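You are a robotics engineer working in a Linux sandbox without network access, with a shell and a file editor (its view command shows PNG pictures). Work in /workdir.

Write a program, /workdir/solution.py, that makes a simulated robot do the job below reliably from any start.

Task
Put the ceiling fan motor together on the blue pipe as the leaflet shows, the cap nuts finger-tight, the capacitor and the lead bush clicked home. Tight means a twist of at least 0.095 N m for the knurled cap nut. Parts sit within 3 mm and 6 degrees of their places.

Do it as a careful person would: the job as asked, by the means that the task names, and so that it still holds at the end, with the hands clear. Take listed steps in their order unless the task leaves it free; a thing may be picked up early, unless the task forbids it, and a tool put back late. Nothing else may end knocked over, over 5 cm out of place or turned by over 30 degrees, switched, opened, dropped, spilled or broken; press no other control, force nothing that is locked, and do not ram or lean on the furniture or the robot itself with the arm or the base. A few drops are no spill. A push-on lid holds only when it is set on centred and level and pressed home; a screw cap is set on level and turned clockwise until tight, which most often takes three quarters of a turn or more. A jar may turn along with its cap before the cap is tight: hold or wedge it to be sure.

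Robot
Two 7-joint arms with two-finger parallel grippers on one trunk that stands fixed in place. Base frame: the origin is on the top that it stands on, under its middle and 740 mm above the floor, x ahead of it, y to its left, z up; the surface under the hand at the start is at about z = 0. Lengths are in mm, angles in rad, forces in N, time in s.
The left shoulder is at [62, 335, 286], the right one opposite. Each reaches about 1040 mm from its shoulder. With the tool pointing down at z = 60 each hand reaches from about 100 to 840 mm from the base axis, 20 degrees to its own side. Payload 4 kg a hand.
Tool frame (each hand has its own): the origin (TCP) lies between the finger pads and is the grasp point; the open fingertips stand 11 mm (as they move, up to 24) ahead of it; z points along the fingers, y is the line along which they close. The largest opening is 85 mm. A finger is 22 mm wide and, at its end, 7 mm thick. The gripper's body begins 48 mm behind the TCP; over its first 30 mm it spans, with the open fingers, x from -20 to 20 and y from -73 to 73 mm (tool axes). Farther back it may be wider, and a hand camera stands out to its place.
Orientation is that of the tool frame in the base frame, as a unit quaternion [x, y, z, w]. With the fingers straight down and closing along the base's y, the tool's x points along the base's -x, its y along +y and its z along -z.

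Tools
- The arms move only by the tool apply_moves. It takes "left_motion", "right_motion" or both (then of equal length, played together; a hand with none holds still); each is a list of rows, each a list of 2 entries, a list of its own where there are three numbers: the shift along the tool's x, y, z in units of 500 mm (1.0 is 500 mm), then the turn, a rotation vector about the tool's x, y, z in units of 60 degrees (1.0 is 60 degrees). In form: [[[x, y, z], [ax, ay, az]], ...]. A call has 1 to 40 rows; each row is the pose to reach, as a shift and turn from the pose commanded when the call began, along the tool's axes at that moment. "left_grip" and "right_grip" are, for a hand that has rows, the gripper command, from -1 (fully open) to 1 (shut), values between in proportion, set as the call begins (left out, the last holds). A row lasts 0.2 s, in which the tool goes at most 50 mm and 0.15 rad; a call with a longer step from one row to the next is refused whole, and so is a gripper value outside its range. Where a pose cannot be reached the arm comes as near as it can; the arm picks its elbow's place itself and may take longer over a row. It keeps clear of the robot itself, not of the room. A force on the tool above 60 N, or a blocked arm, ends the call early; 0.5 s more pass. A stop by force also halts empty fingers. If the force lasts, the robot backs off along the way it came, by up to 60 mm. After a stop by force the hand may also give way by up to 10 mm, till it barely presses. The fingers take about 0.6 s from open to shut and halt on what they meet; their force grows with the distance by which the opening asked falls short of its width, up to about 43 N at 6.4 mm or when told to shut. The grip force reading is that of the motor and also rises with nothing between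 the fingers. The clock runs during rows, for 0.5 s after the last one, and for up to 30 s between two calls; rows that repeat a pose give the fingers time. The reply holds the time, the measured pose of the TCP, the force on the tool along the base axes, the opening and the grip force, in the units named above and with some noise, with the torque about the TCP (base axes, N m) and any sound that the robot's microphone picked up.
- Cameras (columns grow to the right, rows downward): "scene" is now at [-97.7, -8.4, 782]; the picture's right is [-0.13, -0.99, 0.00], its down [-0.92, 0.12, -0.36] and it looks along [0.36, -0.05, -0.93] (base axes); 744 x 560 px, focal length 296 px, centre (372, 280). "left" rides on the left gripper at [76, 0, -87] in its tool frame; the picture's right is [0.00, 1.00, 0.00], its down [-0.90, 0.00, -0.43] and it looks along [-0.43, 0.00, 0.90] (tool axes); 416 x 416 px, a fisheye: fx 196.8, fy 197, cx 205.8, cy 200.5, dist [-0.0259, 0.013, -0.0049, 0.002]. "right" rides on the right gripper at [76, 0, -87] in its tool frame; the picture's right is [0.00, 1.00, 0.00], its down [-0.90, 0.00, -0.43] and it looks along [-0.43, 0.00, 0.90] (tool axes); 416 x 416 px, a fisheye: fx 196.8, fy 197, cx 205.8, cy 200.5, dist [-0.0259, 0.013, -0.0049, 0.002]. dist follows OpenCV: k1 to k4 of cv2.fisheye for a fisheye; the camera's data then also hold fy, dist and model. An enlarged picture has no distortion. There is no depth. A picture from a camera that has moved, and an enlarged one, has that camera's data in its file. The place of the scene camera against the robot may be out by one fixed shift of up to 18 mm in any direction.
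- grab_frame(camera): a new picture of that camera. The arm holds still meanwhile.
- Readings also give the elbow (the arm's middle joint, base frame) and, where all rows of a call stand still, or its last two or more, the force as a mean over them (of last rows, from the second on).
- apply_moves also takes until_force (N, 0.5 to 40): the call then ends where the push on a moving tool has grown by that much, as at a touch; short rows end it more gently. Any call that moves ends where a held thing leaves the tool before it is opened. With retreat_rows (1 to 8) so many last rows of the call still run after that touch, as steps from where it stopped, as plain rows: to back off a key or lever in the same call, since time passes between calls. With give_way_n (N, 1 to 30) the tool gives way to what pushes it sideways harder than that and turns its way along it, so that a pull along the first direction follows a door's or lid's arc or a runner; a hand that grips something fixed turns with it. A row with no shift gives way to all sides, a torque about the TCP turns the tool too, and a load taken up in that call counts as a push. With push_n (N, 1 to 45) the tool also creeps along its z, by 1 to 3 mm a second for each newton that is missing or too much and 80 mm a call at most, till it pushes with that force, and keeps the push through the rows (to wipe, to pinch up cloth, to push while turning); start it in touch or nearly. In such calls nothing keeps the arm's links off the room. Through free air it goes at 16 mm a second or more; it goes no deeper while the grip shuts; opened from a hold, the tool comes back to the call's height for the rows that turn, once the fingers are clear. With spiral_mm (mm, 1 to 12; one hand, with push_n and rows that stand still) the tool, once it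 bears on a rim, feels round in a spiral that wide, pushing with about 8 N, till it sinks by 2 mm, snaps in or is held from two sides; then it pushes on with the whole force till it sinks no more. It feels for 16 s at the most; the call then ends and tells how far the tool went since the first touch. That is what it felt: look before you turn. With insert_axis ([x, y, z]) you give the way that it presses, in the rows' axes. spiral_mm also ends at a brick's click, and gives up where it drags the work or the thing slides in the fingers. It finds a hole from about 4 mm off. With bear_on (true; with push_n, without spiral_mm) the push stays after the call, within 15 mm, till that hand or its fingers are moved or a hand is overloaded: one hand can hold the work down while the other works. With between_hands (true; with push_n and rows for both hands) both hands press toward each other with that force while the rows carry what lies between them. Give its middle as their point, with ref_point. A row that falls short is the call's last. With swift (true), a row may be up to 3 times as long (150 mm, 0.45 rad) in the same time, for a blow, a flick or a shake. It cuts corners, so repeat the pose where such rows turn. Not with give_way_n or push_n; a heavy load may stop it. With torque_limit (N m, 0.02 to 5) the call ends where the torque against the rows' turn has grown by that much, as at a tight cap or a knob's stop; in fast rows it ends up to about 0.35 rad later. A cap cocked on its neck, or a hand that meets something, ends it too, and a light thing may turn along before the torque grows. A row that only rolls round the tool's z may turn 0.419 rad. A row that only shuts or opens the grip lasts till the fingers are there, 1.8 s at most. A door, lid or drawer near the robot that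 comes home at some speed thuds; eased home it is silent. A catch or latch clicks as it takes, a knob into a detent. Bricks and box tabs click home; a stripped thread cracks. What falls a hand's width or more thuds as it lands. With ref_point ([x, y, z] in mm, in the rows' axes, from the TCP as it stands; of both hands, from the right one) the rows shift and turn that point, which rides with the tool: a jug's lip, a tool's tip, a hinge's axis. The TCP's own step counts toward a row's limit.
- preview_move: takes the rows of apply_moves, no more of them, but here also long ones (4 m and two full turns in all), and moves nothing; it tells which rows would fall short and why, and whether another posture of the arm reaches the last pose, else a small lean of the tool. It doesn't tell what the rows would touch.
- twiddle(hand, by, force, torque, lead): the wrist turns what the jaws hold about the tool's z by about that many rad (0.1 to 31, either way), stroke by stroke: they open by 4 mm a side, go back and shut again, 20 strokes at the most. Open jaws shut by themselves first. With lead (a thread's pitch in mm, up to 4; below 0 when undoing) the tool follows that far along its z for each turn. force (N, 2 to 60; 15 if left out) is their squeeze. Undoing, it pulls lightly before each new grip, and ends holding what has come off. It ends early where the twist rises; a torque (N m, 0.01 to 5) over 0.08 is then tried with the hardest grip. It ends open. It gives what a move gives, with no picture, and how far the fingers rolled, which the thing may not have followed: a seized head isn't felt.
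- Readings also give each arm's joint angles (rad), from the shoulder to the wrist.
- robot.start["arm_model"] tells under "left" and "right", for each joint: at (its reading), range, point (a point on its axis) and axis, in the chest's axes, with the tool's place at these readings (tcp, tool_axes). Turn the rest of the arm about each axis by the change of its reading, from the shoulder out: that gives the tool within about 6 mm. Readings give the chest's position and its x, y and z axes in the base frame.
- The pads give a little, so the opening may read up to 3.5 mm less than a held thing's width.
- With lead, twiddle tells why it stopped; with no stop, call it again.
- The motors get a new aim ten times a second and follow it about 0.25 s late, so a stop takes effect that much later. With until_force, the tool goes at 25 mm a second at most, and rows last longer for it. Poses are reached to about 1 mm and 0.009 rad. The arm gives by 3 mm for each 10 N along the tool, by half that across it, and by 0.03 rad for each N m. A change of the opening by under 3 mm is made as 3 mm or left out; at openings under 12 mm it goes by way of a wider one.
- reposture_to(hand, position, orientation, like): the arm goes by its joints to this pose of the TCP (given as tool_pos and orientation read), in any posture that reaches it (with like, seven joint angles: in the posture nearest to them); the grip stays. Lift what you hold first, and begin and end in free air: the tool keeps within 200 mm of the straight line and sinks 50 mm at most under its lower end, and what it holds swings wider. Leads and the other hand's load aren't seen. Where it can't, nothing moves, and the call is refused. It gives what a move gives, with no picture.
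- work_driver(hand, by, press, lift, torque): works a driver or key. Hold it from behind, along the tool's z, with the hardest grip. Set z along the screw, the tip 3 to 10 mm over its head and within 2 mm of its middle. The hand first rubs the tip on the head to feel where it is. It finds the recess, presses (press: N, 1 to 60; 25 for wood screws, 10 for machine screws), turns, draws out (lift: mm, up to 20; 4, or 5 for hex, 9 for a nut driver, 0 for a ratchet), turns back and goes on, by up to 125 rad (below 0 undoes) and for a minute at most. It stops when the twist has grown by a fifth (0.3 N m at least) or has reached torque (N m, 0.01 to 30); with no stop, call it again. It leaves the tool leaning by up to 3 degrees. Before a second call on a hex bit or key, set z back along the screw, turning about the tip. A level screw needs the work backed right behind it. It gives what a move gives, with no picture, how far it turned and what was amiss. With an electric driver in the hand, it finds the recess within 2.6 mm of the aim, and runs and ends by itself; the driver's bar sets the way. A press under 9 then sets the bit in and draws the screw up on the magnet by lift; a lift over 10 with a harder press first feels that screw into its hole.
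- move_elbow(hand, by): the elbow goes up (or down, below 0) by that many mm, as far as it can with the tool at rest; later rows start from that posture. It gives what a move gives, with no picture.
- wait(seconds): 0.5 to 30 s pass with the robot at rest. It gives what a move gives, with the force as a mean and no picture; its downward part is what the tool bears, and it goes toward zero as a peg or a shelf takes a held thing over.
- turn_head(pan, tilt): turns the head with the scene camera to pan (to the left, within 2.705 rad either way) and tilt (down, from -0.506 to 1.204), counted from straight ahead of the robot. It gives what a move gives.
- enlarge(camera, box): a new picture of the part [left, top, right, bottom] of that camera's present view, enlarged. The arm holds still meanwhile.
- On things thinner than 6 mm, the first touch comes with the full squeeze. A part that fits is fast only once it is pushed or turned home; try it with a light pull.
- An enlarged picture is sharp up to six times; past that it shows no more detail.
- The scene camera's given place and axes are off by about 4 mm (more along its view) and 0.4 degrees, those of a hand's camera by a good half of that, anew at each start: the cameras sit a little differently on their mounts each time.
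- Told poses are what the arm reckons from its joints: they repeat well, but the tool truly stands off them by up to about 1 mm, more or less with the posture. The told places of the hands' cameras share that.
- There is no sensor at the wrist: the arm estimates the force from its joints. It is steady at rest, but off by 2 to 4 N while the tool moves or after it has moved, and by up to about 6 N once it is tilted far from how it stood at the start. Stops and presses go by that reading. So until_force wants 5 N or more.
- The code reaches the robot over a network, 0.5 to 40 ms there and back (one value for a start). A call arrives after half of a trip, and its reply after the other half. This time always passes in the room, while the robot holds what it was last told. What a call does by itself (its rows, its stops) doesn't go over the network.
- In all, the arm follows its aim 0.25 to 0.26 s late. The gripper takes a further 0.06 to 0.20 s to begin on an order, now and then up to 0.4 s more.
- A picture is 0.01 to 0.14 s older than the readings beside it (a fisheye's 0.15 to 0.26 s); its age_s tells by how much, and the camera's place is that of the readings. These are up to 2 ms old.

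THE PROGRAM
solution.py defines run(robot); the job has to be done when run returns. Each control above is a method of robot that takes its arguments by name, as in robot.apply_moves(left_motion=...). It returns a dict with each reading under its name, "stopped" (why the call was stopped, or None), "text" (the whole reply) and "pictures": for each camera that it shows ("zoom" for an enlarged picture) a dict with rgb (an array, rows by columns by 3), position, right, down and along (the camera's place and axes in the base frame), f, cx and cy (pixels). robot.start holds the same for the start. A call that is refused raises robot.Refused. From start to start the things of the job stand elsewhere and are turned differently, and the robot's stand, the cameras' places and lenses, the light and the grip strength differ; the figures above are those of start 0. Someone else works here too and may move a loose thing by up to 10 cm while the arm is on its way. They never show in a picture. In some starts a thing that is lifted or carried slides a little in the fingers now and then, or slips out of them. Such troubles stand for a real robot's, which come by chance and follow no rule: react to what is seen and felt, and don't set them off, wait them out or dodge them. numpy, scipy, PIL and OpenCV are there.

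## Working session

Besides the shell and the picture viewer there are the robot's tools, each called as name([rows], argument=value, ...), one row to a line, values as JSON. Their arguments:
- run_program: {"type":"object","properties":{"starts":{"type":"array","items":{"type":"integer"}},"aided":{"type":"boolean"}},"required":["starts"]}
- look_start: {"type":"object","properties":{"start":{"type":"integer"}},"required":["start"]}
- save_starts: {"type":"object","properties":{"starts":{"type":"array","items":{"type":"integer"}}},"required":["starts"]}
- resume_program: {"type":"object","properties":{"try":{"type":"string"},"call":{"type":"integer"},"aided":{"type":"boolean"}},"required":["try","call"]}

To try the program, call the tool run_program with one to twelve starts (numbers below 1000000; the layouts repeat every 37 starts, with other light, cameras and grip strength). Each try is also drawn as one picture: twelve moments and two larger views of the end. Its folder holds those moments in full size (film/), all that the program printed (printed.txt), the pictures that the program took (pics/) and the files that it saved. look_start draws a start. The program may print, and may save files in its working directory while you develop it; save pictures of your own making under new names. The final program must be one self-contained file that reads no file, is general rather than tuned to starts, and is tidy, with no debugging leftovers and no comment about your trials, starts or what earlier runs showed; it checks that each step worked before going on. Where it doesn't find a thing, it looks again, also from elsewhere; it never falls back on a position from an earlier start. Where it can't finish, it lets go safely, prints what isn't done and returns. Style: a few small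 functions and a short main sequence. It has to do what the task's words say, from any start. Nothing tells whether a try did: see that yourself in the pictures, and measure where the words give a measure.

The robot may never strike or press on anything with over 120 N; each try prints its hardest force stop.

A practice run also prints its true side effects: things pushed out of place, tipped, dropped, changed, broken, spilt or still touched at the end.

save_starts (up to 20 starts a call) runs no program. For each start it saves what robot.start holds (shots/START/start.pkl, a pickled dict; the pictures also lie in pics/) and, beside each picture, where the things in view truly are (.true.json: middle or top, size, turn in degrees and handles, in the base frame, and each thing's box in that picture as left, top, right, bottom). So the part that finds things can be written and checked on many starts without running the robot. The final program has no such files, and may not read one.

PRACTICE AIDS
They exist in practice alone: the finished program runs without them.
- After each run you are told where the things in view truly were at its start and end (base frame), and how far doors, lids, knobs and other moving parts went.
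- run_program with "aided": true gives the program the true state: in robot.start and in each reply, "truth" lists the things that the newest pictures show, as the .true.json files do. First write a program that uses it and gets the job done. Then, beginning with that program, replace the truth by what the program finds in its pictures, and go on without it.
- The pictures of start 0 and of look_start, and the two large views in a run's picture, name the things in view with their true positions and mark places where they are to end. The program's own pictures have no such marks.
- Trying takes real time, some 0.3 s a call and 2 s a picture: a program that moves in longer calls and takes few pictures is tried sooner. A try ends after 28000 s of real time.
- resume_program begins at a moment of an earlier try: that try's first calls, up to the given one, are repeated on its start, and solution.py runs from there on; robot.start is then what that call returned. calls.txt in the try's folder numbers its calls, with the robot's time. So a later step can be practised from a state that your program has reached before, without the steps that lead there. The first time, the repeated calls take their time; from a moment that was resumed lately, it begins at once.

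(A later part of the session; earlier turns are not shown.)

```bash
cd /workdir; cat src/f_steps.py; cat src/b_parts.py
```

```text
# ---------------------------------------------------------------- the steps of the leaflet

@dataclass(eq=False)
class Step:
    """Heights are those of the part's foot; xy and the guide are in the frame of the site."""
    name: str
    home: float = 0.          # where it ends
    held: float = 0.          # where it comes to rest in the fingers
    entry: float = 0.         # where it can first meet something
    guide: tuple = ()         # edges to aim it by, and their height
    xy: tuple = (0., 0.)
    yaws: tuple = FULL_TURN   # the headings it may have
    slack: float = 4.5        # how much higher it may seem to rest
    sag: float = 0.           # how far its seat tilts outwards when it is pressed
    finish: str = ''
    aside: Thing = None       # instead of all that: this thing is to be moved to a free place

    def seat(self, site, yaw):
        return site @ shift(*self.xy, self.home) @ turn(y=self.sag) @ turn(z=yaw)

    def takes(self, thing):
        return thing.part == self.name and (not self.aside or apart(thing.pose, self.aside.pose) < thing.kind.radius + 25)


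FLANGE, SHAFT = (KINDS['housing'].edges + STUD_ENDS, ON_PIPE), (KINDS['stator'].edges[:1], 44.7)
HOUSING = Step('housing', ON_PIPE, ON_PIPE, 49, (KINDS['pipe'].edges, 0), yaws=(0.,))
STEPS = (
    Step('black bearing', 44, 46.5, 98, FLANGE, slack=2),
    Step('stator', 45, 45, 98, (KINDS['black bearing'].edges, 44)),
    Step('spacer', 82, 91, 163, SHAFT),
    Step('blue bearing', 91, 92.5, 163, SHAFT),
    Step('cover', 83, 83, 163, FLANGE, yaws=FULL_TURN[::6]),
    *(Step('washer', 86.6, 91, 98, ((end,), ON_PIPE), xy) for xy, end in zip(STUDS, STUD_ENDS)),
    *(Step('nut', 90, 96, 98, ((end,), ON_PIPE), xy, slack=8, finish='screw') for xy, end in zip(STUDS, STUD_ENDS)),
    Step('clip', 111, 111, 163, SHAFT, yaws=(0.,)),
    Step('capacitor', 114, 118.8, 163, (KINDS['clip'].edges, 111), (CUP, 0), sag=.07, finish='click'),
    Step('bush', 153, 153.8, 163, SHAFT, finish='click'))
SMALL_PARTS = [step.name for step in STEPS if KINDS[step.name].radius < 50 and step.name != 'washer']


# ---------------------------------------------------------------- choosing how to go about it

CLEAR = 190.    # fingertips and loads travel at this height
LOW = 80.       # but for the housing, which must not fall far
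SPARE = 12.     # the fingers open this much wider than the part


@dataclass
class Grasp:
    arm: Arm
    thing: Thing       # as it is known on the table
    part: Thing        # as it will be held: a lying capacitor may be taken as one that is to stand
    grip: np.ndarray   # the tool in the part's frame
    firm: bool         # if not, it is by the edge of the pads, and only good for getting the part out of a corner

    @property
    def pose(self):
        return self.part.pose @ self.grip

    @property
    def gap(self):
        return self.part.kind.width + (SPARE if self.firm else SPARE / 2)

    @property
    def flush(self):
        """Whether the part is so thin that the fingertips have to touch what it lies on."""
        tips = carry(self.grip, [(x, 0, fingertip(self.part.kind.width)) for x in (-11, 11)])
        return self.part.name == 'washer' and tips[:, 2].min() > 0

    @property
    def load(self):
        return Thing(self.part.name.replace('leaning ', ''), inv(self.grip))


def grip_pose(kind, side, lean, depth, inset):
    """The tool in the frame of a part; the lower corner of the fingertips is this high and this far off the axis."""
    tips = shift(np.sign(lean) * (11 * np.cos(lean) - inset), 0, depth + 11 * abs(np.sin(lean)))
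    return turn(z=side) @ tips @ pointing(0, lean) @ shift(z=-fingertip(kind.width))


def ways_to_raise(part):
    """(cost, part, grip, firm) of each way to take a part that lies on its side, so that it can be stood up."""
    kind = part.kind
    for lean in 1.13, .96, .8:
        beyond = min(5.5, (kind.radius - 1 - 11 * np.cos(lean)) / np.sin(lean))
        grip = turn(z=downhill(part.pose)) @ shift(z=kind.height / 2) @ pointing(0, lean) @ shift(z=beyond - fingertip(kind.width))
        yield 5 * (1.13 - lean) + 5 * max(0, 1 - beyond), part, grip, True


def ways_to_shift(part):
    """The same for taking it from above, so that it can be laid down where there is more room."""
    axis, kind = part.pose[:3, 2], part.kind
    flat = shift(*at(part.pose) + kind.height / 2 * axis - kind.radius * UP) @ turn(z=np.arctan2(axis[1], axis[0]))
    for cost, _, grip, firm in ways_to_hold(Thing(part.name, flat)):
        yield 30 + cost + 10 * abs(grip[1, 0]), part, inv(part.pose) @ flat @ grip, firm


def ways_to_hold(thing):
    """(cost, part, grip, firm) of each way to take a thing."""
    if thing.pose[2, 2] < .45:
        yield from (*ways_to_raise(thing), *ways_to_shift(thing))
        return
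    kind, lying = thing.kind, thing.name == 'lying capacitor'
    tilted = thing.name == 'washer' and thing.pose[2, 2] < .99
    on_ridge, on_ledge = (thing.name == 'washer' and not tilted and abs(thing.pose[2, 3] - z) < 2 for z in (RIDGE, LEDGE))
    offset = turn(z=downhill(thing.pose)) @ shift(x=-5) if tilted else shift(x=6 * on_ledge)
    for side, lean in product((0, np.pi), (0,)) if tilted or on_ledge else product(kind.sides, kind.leans):
        astride = on_ridge and abs(np.sin(side)) < .1
        depth, flush = -2.5 if astride else kind.grip, thing.name == 'washer' and not astride
        inset = min(11 * np.cos(lean), (.5 if flush else 2.5) / max(np.tan(abs(lean)), 1e-6))
        cost = 15 * lying + 10 * flush + (lean != 0) * (2 + 20 * flush) + 12 * lean ** 2
        if not astride or abs(lean) < .6:
            yield cost, thing, offset @ grip_pose(kind, side, lean, depth, inset), True
    if thing.part in SMALL_PARTS:
        for side, lean in product(kind.sides, (.17, .26, .35, -.17, -.26, -.35)):
            yield 25 + 15 * lying, thing, grip_pose(kind, side, lean, 1, 17), False
    for end in (0, np.pi) if lying else ():
        for cost, *way in ways_to_raise(Thing('capacitor', thing.pose @ turn(z=end) @ shift(-24, 0, 13.5) @ turn(y=np.pi / 2))):
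            yield cost + 13 * end, *way


def lifted(pose, load=None):
    """The pose raised until the fingertips and the load are at travelling height."""
    height = min(carry(pose, (0, 0, 24))[2], (pose @ load.pose)[2, 3] if load else np.inf)
    return shift(z=max(0, (LOW if load and load.name == 'housing' else CLEAR) - height)) @ pose


def way_to_pick(grasp):
    """The grasp, the pose from which it is aimed, and the one above that."""
    hover = grasp.pose @ shift(z=-60)
    return [grasp.pose, hover, lifted(lifted(hover), grasp.load)]


def way_to_fit(seat, step, load):
    """The pose with the load at rest, one over it, one from which the guide is seen past the load, and one above."""
    rest, over = (at_height(seat, z) @ inv(load.pose) for z in (step.held, step.entry + 25))
    aside = shift(*unit(over[:2, 0]) * -(load.kind.radius + 15)) @ over
    return [rest, over, aside, lifted(aside, load)]


def letting_go(load):
    """The tool pose that stands the load on the origin; else it is laid down, or tipped over if it is upside down."""
    pose, lean = inv(load.pose), {'upturned clip': -1.05, 'upturned bush': -.44}.get(load.name, 0)
    if pose[2, 2] > (-.6 if lean else -.35):
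        pose = pointing(0, lean)
        pose = shift(z=-Thing(load.name, pose @ load.pose).bottom()) @ pose
    return shift(z=max(0, -lowest(hand_balls([pose], load.kind.width + SPARE)))) @ pose


def lowest(balls):
    return (balls[:, 2] - 1.2 * balls[:, 3]).min()


def between(path, count=5):
    return [shift(*(at(b) - at(a)) * t) @ a for a, b in zip(path, path[1:]) for t in np.arange(count) / count] + path[-1:]


def load_balls(poses, load):
    return raised(np.vstack([Thing(load.name, pose @ load.pose).rims() for pose in poses]), 0)


def crowding(bench, balls, loose):
    """A cost for coming near things; infinite on touching one, or where the robot would shy from itself."""
    room = bench.room(balls, loose).min(0)
    room[:len(ROBOT)] -= 8
    return np.inf if room.min() < -1.5 else .15 * (np.maximum(12 - room, 0) ** 2).sum()


def path_cost(bench, arm, path, gap, loose):
    """What speaks against taking the hand through these poses, the last of them first; infinite if it cannot."""
    joints = [arm.joints_for(pose) for pose in path]
    if any(q is None or (abs(q) > LIMITS).any() for q in joints):
        return np.inf
    balls = hand_balls(between(path), gap)
    if lowest(balls) < -1.5:
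        return np.inf
    now = None if arm.parked else arm.joints_for(arm.pose)
    strain = max(0, (np.abs(joints) - LIMITS + .3).max()) + max(0, .75 - min(q[3] for q in joints))
    wrist = wrist_of(path[0])[:2]
    strain += .2 * max(0, abs(joints[0][4]) - .8) + max(0, 170 - length(wrist - arm.shoulder[:2] * (1, -1))) / 20
    strain += max(0, 105 - length(np.linspace(arm.shoulder[:2], wrist, 40) - MAST).min()) / 20
    strain += 1.5 * sum(length(wrist_of(path[-1]) - place) < 70 for place in arm.refused)
    cost = crowding(bench, balls, loose) + 20 * strain + 10 * max(0, np.ptp(joints, axis=0).max() - .9)
    if joints[-1][0] * arm.left > 1.2:
        swing = hand_balls([arm.swung(path[-1], share) for share in np.arange(.3, 1, .1)], gap)
        cost += 4 + min(30, crowding(bench, swing + (0, 0, 0, 10), []))
    return cost + (3 if now is None else .3 * abs(joints[-1] - now).max()) + .2 * abs(joints[0][6])


def cheapest(options, further_cost):
    """The best of the (cost, option) pairs once the further cost is added, or None."""
    best, least = None, np.inf
    for cost, option in sorted(options, key=lambda pair: pair[0]):
        if cost >= least:
            break
        cost += further_cost(option, least - cost)
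        if cost < least:
            best, least = option, cost
    return best


# ---------------------------------------------------------------- the things on the table

@dataclass
class Kind:
    """What a thing looks like, what room it takes and how it is held."""
    solids: tuple             # upright tubes: x, y, inner radius, outer radius, bottom, top
    level: float              # height of the marks
    marks: tuple = ()         # (colour, points seen from above), the first round; '-red' is any but red
    yaws: tuple = (0.,)       # headings that look different
    least: float = .5         # how well the marks must agree
    edges: tuple = ()
    mouth: tuple = ()         # an edge that is not seen when it is upside down
    width: float = 0.         # between the pads
    grip: float = 2.          # height of the fingertips over the foot
    sides: tuple = FULL_TURN  # where the hand camera may be
    leans: tuple = (0, .17, -.17, .35, -.35, .52, -.52, .75, -.75)
    lean: float = .55         # how far the hand may lean against the axis while fitting it

    @property
    def radius(self):
        return max(np.hypot(x, y) + outer for x, y, _, outer, _, _ in self.solids)

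    @property
    def height(self):
        return max(solid[-1] for solid in self.solids)


def rod(radius, top, x=0., y=0., bottom=0.):
    return x, y, -1e3, radius, bottom, top


def edge(contrast, *profile, xy=(0, 0)):
    """The outline of a turned shape, a profile of (radius, height); a radius below 0 is a hole's."""
    return np.array(contrast), np.array(profile, float), np.array([*xy, 0.])


LIGHT, RED, BRASS, BLUE, STEEL = np.array([[.6, .6, .6], [.8, -.8, 0], [.4, .4, -.8], [-.6, 0, .6], [0, .5, .8]])
PIPE = np.array([-.8, .3, .5])
STUDS = 53.4 * np.array([(1, 1), (-1, -1), (1, -1), (-1, 1)])
STUD_ENDS = tuple(edge(STEEL, (2.4, 59.5), (3, 58.9), (3, 52), xy=xy) for xy in STUDS)
ON_PIPE = 38.    # height of the housing's foot
RIDGE, LEDGE = 15., 8.    # heights of the washers' rail
CUP = 31.5       # from the shaft to the cup of the clip
HALF_TURN = tuple(np.arange(36) * np.pi / 36)

LEAFLET = Kind(
    (rod(100, 0),), 10, yaws=tuple(np.radians(a + b) for a in range(0, 360, 90) for b in range(-15, 16, 3)),
    marks=(('neutral', disc(8)), ('neutral', patch((-6, 4), range(-195, 196, 15))),
           ('table', patch((-22,), range(-195, 196, 15))), ('table', patch((-10, 0), (-240, 240)))))
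KINDS = {
    'pipe': Kind(
        ((0, 0, 59.5, 69.5, 0, 48.5), *(rod(14, 4, x) for x in (-82, 82))), 48.5,
        edges=(edge(PIPE, (69.5, 0), (69.5, 48.5)), edge(-LIGHT, (59.5, 48.5)), edge(-PIPE, (-59.5, 0), (-59.5, 48.5)))),
    'housing': Kind(
        (rod(69, 6), (0, 0, 56.5, 69, 0, 45), (0, 0, 56.5, 83, 32, 45), *(rod(3, 60, *xy, 45) for xy in STUDS)), 45,
        least=.3, width=42, grip=7, leans=(0,),
        marks=(('ruddy', ring(75, count=32)), ('grey', ring(61, count=32)), ('-ruddy', ring(61)), ('-ruddy', ring(92))),
        edges=(edge(RED, (83, 45)), edge(-RED, (66.2, 45)), edge(LIGHT, (21.05, 12)))),
    'cover': Kind(
        (rod(83, 3.6), rod(63, 11), rod(23, 24)), 3, width=45, grip=13,
        marks=(('ruddy', np.vstack([ring(79, count=32), ring(58)])), ('-ruddy', ring(88, count=32)), ('-copper', ring(46))),
        edges=(edge(RED, (83, 0), (83, 3.5)), edge(LIGHT, (22.5, 24)),
               *(edge(-RED, (-3.6, 0), (-3.6, 3.5), xy=xy) for xy in STUDS))),
    'stator': Kind(
        (rod(56, 40), rod(7, 118)), 36, width=12, grip=74,
        edges=(edge(-LIGHT, (3.4, 118)), edge(LIGHT, (11.15, 37)))),
    'leaning stator': Kind(
        (rod(56, 60), rod(35, 122)), 36, least=.42, width=12, grip=74,
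        marks=(('warm', np.vstack([ring(46, count=32), ring(31)])), ('-warm', disc(18)), ('-warm', ring(66)))),
    'rail': Kind(
        tuple(rod(24, 11, x) for x in range(-60, 61, 30)), 6, yaws=HALF_TURN,
        marks=(('warm', disc(10)), ('warm', patch(range(-72, 73, 12), (-16, 16))),
               ('-warm', patch(range(-72, 73, 12), (-29, 29))), ('-warm', patch((-90, 90), (-10, 0, 10))))),
    'rest': Kind(
        (rod(35, 25),), 25,
        marks=(('wood', ring(29)), ('wood', ring(25)), ('wood', ring(18)), ('table', ring(48)))),
    'clip': Kind(
        (rod(11, 16), rod(17, 16, CUP)), 16, yaws=tuple(np.arange(48) * np.pi / 24), width=21, grip=3,
        marks=(('white', ring(8.5)), ('white', ring(15, CUP)), ('-white', disc(3)),
               ('-white', np.vstack([ring(15)[3:-2], ring(21, CUP)[np.r_[-5:6]]]))),
        edges=(edge(LIGHT, (10.5, 16)), edge(-LIGHT, (6.3, 16)), edge(LIGHT, (16.7, 16), xy=(CUP, 0))),
        mouth=edge(-LIGHT, (14, 16), xy=(CUP, 0)), sides=tuple(np.radians((-20, 0, 20, 160, 180, 200)))),
    'lying capacitor': Kind(
        tuple(rod(15, 27, x) for x in (-13, 0, 13)), 17, yaws=HALF_TURN, width=27, grip=4, sides=(0, np.pi),
        marks=(('grey', disc(9)), ('white', patch(range(-20, 21, 5), (-4, 4))),
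               ('grey', patch(range(-20, 21, 5), (-9, 9))), ('table', patch(range(-20, 21, 5), (-19, 19))),
               ('-white', patch((-29, 29), (-8, 0, 8))))),
    'blue bearing': Kind(
        (rod(17.5, 11),), 11, least=.35, width=35,
        marks=(('bluer', ring(12.5)), ('lighter', ring(16)), ('lighter', ring(9)), ('-bluer', ring(7)), ('-lighter', ring(20))),
        edges=(edge(-BLUE, (10.4, 11)), edge(BLUE, (14.7, 11)))),
    'black bearing': Kind(
        (rod(16, 10),), 10, least=.35, width=32, grip=4,
        marks=(('lighter', ring(14.4)), ('lighter', ring(7.5)), ('-bluer', ring(12)),
               *(('-lighter', ring(radius)) for radius in (4, 11, 18))),
        edges=(edge(LIGHT, (8.8, 10)), edge(-LIGHT, (13.2, 10)))),
    'capacitor': Kind(
        (rod(13.5, 48),), 48, width=27, grip=26, lean=.1,
        marks=(('white', ring(12.5)), ('neutral', disc(9)), ('-white', disc(9)), ('-neutral', ring(19)),
               ('table', ring(40))),
        edges=(edge(-LIGHT, (11.4, 48)),)),
    'spacer': Kind(
        (rod(11, 9),), 9, least=.6, width=22,
        marks=(('yellower', ring(9.6)), ('-yellower', disc(2)), *((other, ring(18)) for other in ('-yellower', '-warm', '-white'))),
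        edges=(edge(BRASS, (11, 0), (11, 9)), edge(-LIGHT, (8.2, 9)))),
    'bush': Kind(
        (rod(10, 14),), 7, least=.8, width=20, grip=3, lean=.1,
        marks=(('dark', disc(8)), ('-dark', ring(18)), ('-neutral', ring(21))),
        edges=(edge(-LIGHT, (10, 0), (10, 13), (9, 14)), edge(-LIGHT, (3, 14))), mouth=edge(-LIGHT, (3, 14))),
    'nut': Kind(
        (rod(7, 15),), 7, least=.6, width=13.5, grip=3.5, lean=.1,
        marks=(('brass', disc(5)), ('-brass', ring(14))),
        edges=(edge(BRASS, (6.9, 0), (6.9, 8), (6.7, 10), (5.9, 12.2), (4.5, 13.8), (2.4, 14.8), (0, 15)),)),
    'washer': Kind(
        (rod(7, 3),), 18, width=14, grip=.5, lean=.8,
        marks=(('red', ring(5.2)), ('-red', ring(11))),
        edges=(edge(RED, (7.1, 0), (7.1, 3)), edge(-RED, (-3.3, 0), (-3.3, 3)))),
}
KINDS['upturned clip'] = replace(KINDS['clip'], marks=(), grip=1, sides=(0,), leans=(1.13, 1.))
KINDS['upturned bush'] = replace(KINDS['bush'], marks=(), grip=1, leans=(1.13, 1.),
                                 edges=(edge(-LIGHT, (10, 1), (10, 14)), edge(-LIGHT, (6.4, 14))))
HOUSING_ON_PIPE = replace(KINDS['housing'], level=ON_PIPE + KINDS['housing'].level, least=.5)


@dataclass(eq=False)
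class Thing:
    name: str
    pose: np.ndarray
    score: float = 1.          # 0 once it was not there when it was to be taken
    suspected: bool = False    # it only seems to lie on another thing, or was seen better elsewhere

    @property
    def kind(self):
        return KINDS[self.name]

    @property
    def part(self):
        """Its name, however it lies."""
        attitude, _, name = self.name.partition(' ')
        return name if attitude in ('lying', 'leaning', 'upturned') else self.name

    def stands_for(self, old):
        """Whether this is a new sight of an old thing."""
        distance = apart(self.pose, old.pose)
        if self.part == old.part:
            return distance < old.kind.radius + 15
        return distance < 8 and 'rail' not in (self.name, old.name)

    def solids(self):
        """Its tubes in the base frame."""
        tubes = np.array(self.kind.solids, float)
        middles = carry(self.pose, raised(tubes[:, :2], 0))
        return np.column_stack([middles[:, :2], tubes[:, 2:4], tubes[:, 4:] + self.pose[2, 3]])

    def bottom(self):
        return min(carry(self.pose, raised(ring(outer, x), z))[:, 2].min() for x, _, _, outer, *ends in self.kind.solids for z in ends)

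    def rims(self):
        """Points round it and under it."""
        rims = [raised(ring(outer, x, 12), min(top, 30)) for x, _, _, outer, _, top in self.kind.solids]
        return carry(self.pose, np.vstack([*rims, np.zeros(3)]))
```

```bash
cd /workdir; cat src/d_arm.py; cat src/a_geometry.py; cat dev/lib.py; cat /tmp/pg.py
```

```text
# ---------------------------------------------------------------- an arm

UPPER_ARM, FOREARM, HAND = 420.8, 314.4, 309.5
LIMITS = np.array([3, 2.15, 3, 2.5, 3, 2, 3])
OPEN = 85.


def fingertip(gap):
    """How far the fingertips stand ahead of the TCP."""
    return np.sqrt(56 ** 2 - (gap / 2 - 6.2) ** 2) - 31.8


def hand_balls(poses, gap):
    """Balls (x, y, z, radius) that fill the hand and its camera at each of these poses."""
    half, tip = gap / 2, fingertip(gap)
    finger = (7.3, 3.5, 4, 3.7), (7.3, 3.5, 12, 3.7), (5, 7, 23, 7), (5, 8, 35, 7), (5, 16, 44, 8), (5, 23.5, 53, 8)
    side = [(way * x, half + y, tip - z, radius) for x, y, z, radius in finger for way in (-1, 1)]
    side += [(0, 56 + .12 * gap, -76, 14), (0, 25, -68, 20), (58, 30, -152, 27)]
    middle = [(0, 0, -68, 20), (0, 0, -115, 40), (-35, 0, -102, 22), (45, 0, -110, 25), (81, 0, -99, 22),
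              (58, 0, -152, 27), (0, 0, -170, 46), (0, 0, -240, 46), (0, 0, -HAND, 50)]
    balls = np.vstack([side, np.array(side) * (1, -1, 1, 1), middle])
    return np.vstack([np.column_stack([carry(pose, balls[:, :3]), balls[:, 3]]) for pose in poses])


def wrist_of(pose):
    return at(pose) - HAND * pose[:3, 2]


class Arm:
    def __init__(self, robot, side):
        self.robot, self.side, self.left = robot, side, 1 if side == 'left' else -1
        self.shoulder = np.array([60., 330. * self.left, 286.])
        self.heard_snap = False
        self.call('wait', seconds=.5)
        self.lens = carried_view(inv(self.pose), robot.grab_frame(camera=side)['pictures'][side])
        self.lens_error = np.zeros(6)
        self.load = None    # the thing in the fingers, with its pose in the tool frame
        self.parked = False
        self.refused = []   # places of the wrist to which no way was found

    def call(self, control, **arguments):
        """Returns why the control was stopped, if it was."""
        try:
            self.reply = getattr(self.robot, control)(**arguments)
        except self.robot.Refused as refusal:
            raise NoWay(f'{control} was refused: {refusal}')
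        self.gap = self.reply[f'{self.side}_finger_gap']
        self.pose = shift(*self.reply[f'{self.side}_tool_pos'])
        self.pose[:3, :3] = Rotation.from_quat(self.reply[f'{self.side}_orientation']).as_matrix()
        self.heard_snap |= 'snap' in self.reply['text'].partition('heard:')[2]
        return self.reply['stopped']

    def joints_for(self, pose):
        """Joint angles that reach the pose with the elbow up, or None."""
        wrist = wrist_of(pose) - self.shoulder
        reach, swing = length(wrist), np.arctan2(wrist[1], wrist[0])
        if not 250 < reach < 730:
            return None
        shoulder = np.arccos(wrist[2] / reach) - np.arccos((UPPER_ARM ** 2 + reach ** 2 - FOREARM ** 2) / (2 * UPPER_ARM * reach))
        elbow = np.arccos((reach ** 2 - UPPER_ARM ** 2 - FOREARM ** 2) / (2 * UPPER_ARM * FOREARM))
        hand = (turn(z=swing) @ turn(y=shoulder + elbow)).T @ pose @ turn(z=np.pi)
        way = 1 if hand[0, 2] >= -.5 * abs(hand[1, 2]) else -1
        return np.array([swing, shoulder, 0, elbow, np.arctan2(way * hand[1, 2], way * hand[0, 2]),
                         way * np.arccos(np.clip(hand[2, 2], -1, 1)), np.arctan2(way * hand[2, 1], -way * hand[2, 0])])

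    def pose_for(self, joints):
        swing, shoulder, _, elbow, twist, bend, roll = joints
        wrist = shift(*self.shoulder) @ turn(z=swing) @ turn(y=shoulder) @ shift(z=UPPER_ARM) @ turn(y=elbow) @ shift(z=FOREARM)
        return wrist @ turn(z=twist) @ turn(y=bend) @ turn(z=roll - np.pi) @ shift(z=HAND)

    def swung(self, pose, share):
        """The pose swung round the shoulder, from straight ahead (share 0) to where it is (share 1)."""
        x, y, _ = wrist_of(pose) - self.shoulder
        return shift(*self.shoulder) @ turn(z=(share - 1) * np.arctan2(y, x)) @ shift(*-self.shoulder) @ pose

    def jump(self, pose):
        """Goes to the pose by the joints, and back again if it meets something."""
        signs = (-1, 1, 1, 1, 1, 1, 1) if self.left > 0 else (1, 1, -1, 1, -1, 1, -1)
        joints, start = self.joints_for(pose), self.pose
        if joints is None:
            raise Failed('the arm cannot get there')
        self.parked = False
        stopped = self.reposture(pose, like=(joints * signs).tolist())
        if stopped and 'left the tool' not in stopped:
            self.reposture(start)
        if stopped:
            raise Failed(stopped)

    def reposture(self, pose, **like):
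        return self.call('reposture_to', hand=self.side, position=at(pose).tolist(),
                         orientation=Rotation.from_matrix(pose[:3, :3]).as_quat().tolist(), **like)

    def rows(self, poses):
        changes = [inv(self.pose) @ pose for pose in poses]
        return {f'{self.side}_motion': [[(at(c) / 500).tolist(), (spin(c) * 3 / np.pi).tolist()] for c in changes]}

    def line(self, goal, step):
        change = inv(self.pose) @ goal
        count = min(int(max(length(at(change)) / step, length(spin(change)) / .14)) + 1, 39)
        return [self.pose @ shift(*at(change) * t) @ turn(*spin(change) * t) for t in np.arange(1, count + 1) / count]

    def glide(self, goal):
        return self.call('apply_moves', **self.rows(self.line(goal, 20 if self.load else 30) + [goal]))

    def move(self, goal):
        """Goes to the pose in a straight line through free air."""
        stopped = self.glide(goal)
        if stopped or not alike(self.pose, goal, 6, .06):
            raise Failed(stopped or 'the arm fell short')

    def feel(self, goal, force=7., step=2.):
        """Goes slowly towards the pose until it meets this force."""
        self.call('apply_moves', until_force=force, **self.rows(self.line(goal, step)))

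    def spiral(self):
        """Feels round for the way down."""
        self.call('apply_moves', push_n=10, spiral_mm=4, insert_axis=(-self.pose[2, :3]).tolist(), **self.rows([self.pose]))

    def can_follow(self, poses):
        return 'fall short' not in self.robot.preview_move(**self.rows(poses))['text']

    def grip(self, gap):
        if abs(gap - self.gap) > 3:
            self.call('apply_moves', **{f'{self.side}_grip': 1 - 2 * gap / OPEN}, **self.rows([self.pose]))

    def holds(self, kind):
        return kind.width - 3.6 < self.gap < kind.width + 2.5

    def lost_load(self):
        """Whether the load has left the fingers; if so it is forgotten."""
        self.call('wait', seconds=1)
        if not self.holds(self.load.kind):
            self.load = None
        return not self.load

    def foot(self):
        """How high the foot of the load is."""
        return (self.pose @ self.load.pose)[2, 3]

    def camera(self, pose):
        return carried_view(pose, self.lens)

    def look(self, points):
        """An enlarged picture of these points from the hand's camera."""
        pixels = project(self.camera(self.pose), points)
        middle = np.clip((pixels.max(0) + pixels.min(0)) / 2, 35, 381)
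        half = max(35, np.ptp(pixels, axis=0).max() / 2 + 12)
        box = np.clip([*(middle - half), *(middle + half)], 0, 416)
        return corrected(self.robot.enlarge(camera=self.side, box=box.tolist())['pictures']['zoom'], self.lens_error)

    def look_at(self, pose, edges):
        return self.look(outline(self.camera(self.pose), pose, edges)[0])


"""Puts the ceiling fan motor together on the blue pipe, in the order of its leaflet.

Lengths are in mm and angles in rad. A pose is a 4 x 4 matrix in the base frame. The pose
of a part has its origin in the middle of the part's foot and its z along the part's axis.
"""
from contextlib import suppress
from dataclasses import dataclass, replace
from itertools import islice, product

import cv2
import numpy as np
from numpy.linalg import inv
from scipy.ndimage import gaussian_filter1d
from scipy.spatial.transform import Rotation

UP = np.array([0., 0., 1.])
FULL_TURN = tuple(np.arange(24) * np.pi / 12)


class Failed(Exception):
    """A move or a step did not work."""


class Missing(Failed):
    """No part was found that can be taken."""


class Stuck(Failed):
    """A part is in its place but will not go home."""


class NoWay(Failed):
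    """The robot has refused a move."""


# ---------------------------------------------------------------- poses

def shift(x=0., y=0., z=0.):
    return np.array([[1, 0, 0, x], [0, 1, 0, y], [0, 0, 1, z], [0, 0, 0, 1.]])


def turn(x=0., y=0., z=0.):
    pose = np.eye(4)
    pose[:3, :3] = cv2.Rodrigues(np.array([x, y, z], float))[0]
    return pose


def at(pose):
    return pose[:3, 3]


def spin(pose):
    return Rotation.from_matrix(pose[:3, :3]).as_rotvec()


def heading(pose):
    return np.arctan2(pose[1, 0], pose[0, 0])


def downhill(pose):
    """The heading, in the pose's own frame, towards which it is tilted."""
    return np.arctan2(-pose[2, 1], -pose[2, 0])


def carry(pose, points):
    return np.asarray(points) @ pose[:3, :3].T + at(pose)


def length(vectors):
    return np.linalg.norm(vectors, axis=-1)


def unit(vectors):
    return vectors / length(vectors)[..., None]


def apart(a, b):
    """Distance between two poses, seen from above."""
    return length(at(a)[:2] - at(b)[:2])


def alike(a, b, distance, angle):
    return length(at(a) - at(b)) < distance and np.trace(a[:3, :3].T @ b[:3, :3]) > 1 + 2 * np.cos(angle)


def at_height(pose, z):
    return shift(z=z - pose[2, 3]) @ pose


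def pointing(yaw, lean=0.):
    """Fingers down with the hand camera towards yaw; a positive lean raises the camera."""
    return turn(z=yaw) @ turn(y=-lean) @ np.diag([1., -1, -1, 1])


def ring(radius, x=0., count=16):
    angles = np.arange(count) * 2 * np.pi / count
    return np.column_stack([x + radius * np.cos(angles), radius * np.sin(angles)])


def disc(radius):
    return np.vstack([ring(radius, count=10), ring(radius / 2, count=5)])


def patch(xs, ys):
    return np.array(list(product(xs, ys)), float)


def raised(points, z):
    return np.column_stack([points, np.full(len(points), z)])


import glob, pickle, json, sys, time
import numpy as np
from PIL import Image, ImageDraw
for _f in sorted(glob.glob('/workdir/src/*.py')): exec(compile(open(_f).read(),_f,'exec'))
np.set_printoptions(precision=2,suppress=True,linewidth=220)
def load(path):
    c=json.load(open(path+'.json'))
    for k in('position','right','down','along'): c[k]=np.array(c[k])
    c['rgb']=np.array(Image.open(path+'.png').convert('RGB')); return c
def overlay(view,items,size=416,text=''):
    k=size/view['rgb'].shape[1]; im=Image.fromarray((255*(view['rgb']/255)**.7).astype(np.uint8)).resize((size,int(view['rgb'].shape[0]*k)),Image.LANCZOS); d=ImageDraw.Draw(im)
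    for pose,edges in items:
        for u,v in project(view,outline(view,pose,edges)[0])*k: d.ellipse([u-1,v-1,u+.5,v+.5],fill=(0,255,255))
    d.text((2,2),text,fill=(255,255,0)); return im
def sheet(ims,cols,out='/tmp/m.png'):
    w,h=max(i.width for i in ims),max(i.height for i in ims); M=Image.new('RGB',(w*cols,h*((len(ims)+cols-1)//cols)))
    for k,i in enumerate(ims): M.paste(i,(k%cols*w,k//cols*h))
    M.save(out)
NAMES={'black-sealed bearing':'black bearing','blue-sealed bearing':'blue bearing','rewound fan stator':'stator','brass spacer':'spacer','brown top cover':'cover','red fibre washer':'washer','knurled cap nut':'nut','capacitor clip':'clip','white running capacitor':'lying capacitor','black lead bush':'bush','studded rotor housing':'housing'}
import os
def pics(run): return [f[:-4] for f in sorted(glob.glob(f'/workdir/runs/{run}/pics/*.png'),key=lambda f:int(os.path.basename(f).split('_')[0])) if not os.path.basename(f).startswith('000')]
def pic_of(run):
    """call number of the log -> picture path"""
    ids=[int(l.split()[0]) for l in open(f'/workdir/runs/{run}/log.txt') if ' . enlar' in l or ' . grab_' in l]
    return dict(zip(ids,pics(run)))
def ortho(views,low,high,level=10,k=1,gain=1.3):
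    xy=np.stack(np.meshgrid(np.arange(low[0],high[0],1/k),np.arange(low[1],high[1],1/k),indexing='ij'),-1)
    pts=np.dstack([xy,np.full(xy.shape[:2],level)]); im=np.full(pts.shape,np.nan,np.float32)
    for v in views: im=np.where(np.isnan(im),colours_at(v,project(v,pts)),im)
    return Image.fromarray(np.clip(np.exp(np.nan_to_num(im))*gain,0,255).astype(np.uint8)[::-1,::-1])
def show_fits(run,pick,cols=4,size=380,out='/tmp/m.png',which='after'):
    P=pic_of(run); ims=[]
    for f in pickle.load(open(f'/workdir/runs/{run}/fits.pkl','rb')):
        for v,p,e in f[which]:
            if pick(f,v['id']): ims.append(overlay(dict(v,rgb=load(P[v['id']])['rgb']),[(p,e)],size,'%d %s %s q%.2f'%(v['id'],f['step'],f['who'],f['q'])))
    sheet(ims,cols,out); return len(ims)
exec(open('/workdir/dev/lib.py').read())
def fitter(run,idx):
    st=pickle.load(open(f'/workdir/runs/{run}/states.pkl','rb'))[idx]; f=Fitter.__new__(Fitter); b=f.bench=Bench.__new__(Bench); vars(b).update(st['bench'])
    b.loose,b.fixed=([Thing(*t) for t in st[k]] for k in('loose','fixed')); b.housing=b.fixed[1]; f.tried=[]; f.eyes=[]; f.arms=[]
    s0=pickle.load(open('/workdir/shots/0/start.pkl','rb'))
    for side in 'left','right':
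        a=Arm.__new__(Arm); a.side=side; a.left=1 if side=='left' else -1; a.shoulder=np.array([60.,330*a.left,286]); a.parked=True; a.refused=[]; a.load=None; a.gap=85
        p=shift(*s0[side+'_tool_pos']); p[:3,:3]=Rotation.from_quat(s0[side+'_orientation']).as_matrix(); a.lens=carried_view(inv(p),s0['pictures'][side]); a.pose=p; f.arms.append(a)
    return f
def show(g): return 'NONE' if g is None else '%s tool %s lean %.0f yaw %.0f firm %s flush %s'%(g.arm.side,at(g.pose),np.degrees(np.arccos(-g.pose[2,2])),np.degrees(heading(g.pose)),g.firm,g.flush)
if __name__=='__main__':
    f=fitter('024_start22',8)
    for k in range(5):
        t=time.time(); g=f.plan_grasp(STEPS[8]); print(show(g),'%.1fs'%(time.time()-t)); f.tried.append((g.arm,g.pose))
    f=fitter('024_start30',11); f.bench.loose=[t for t in f.bench.loose if t.name!='nut']; site=f.bench.site
    for r in 120,95,80:
      for a in range(0,360,45):
        nut=Thing('nut',shift(*at(site)[:2]+r*np.array([.55,-.835]),6.9)@turn(z=np.radians(a))@turn(y=np.pi/2)@shift(z=-7.5)); f.bench.loose.append(nut)
        t=time.time(); g=f.plan_grasp(STEPS[11]); rest=g and f.plan_rest(g.arm,g.load)
        print(r,a,show(g),'|',None if rest is None else (at(rest),'lean %.0f'%np.degrees(np.arccos(-rest[2,2])),at(rest@g.load.pose),(rest@g.load.pose)[:3,2]),'%.1fs'%(time.time()-t)); f.bench.loose.remove(nut)
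```

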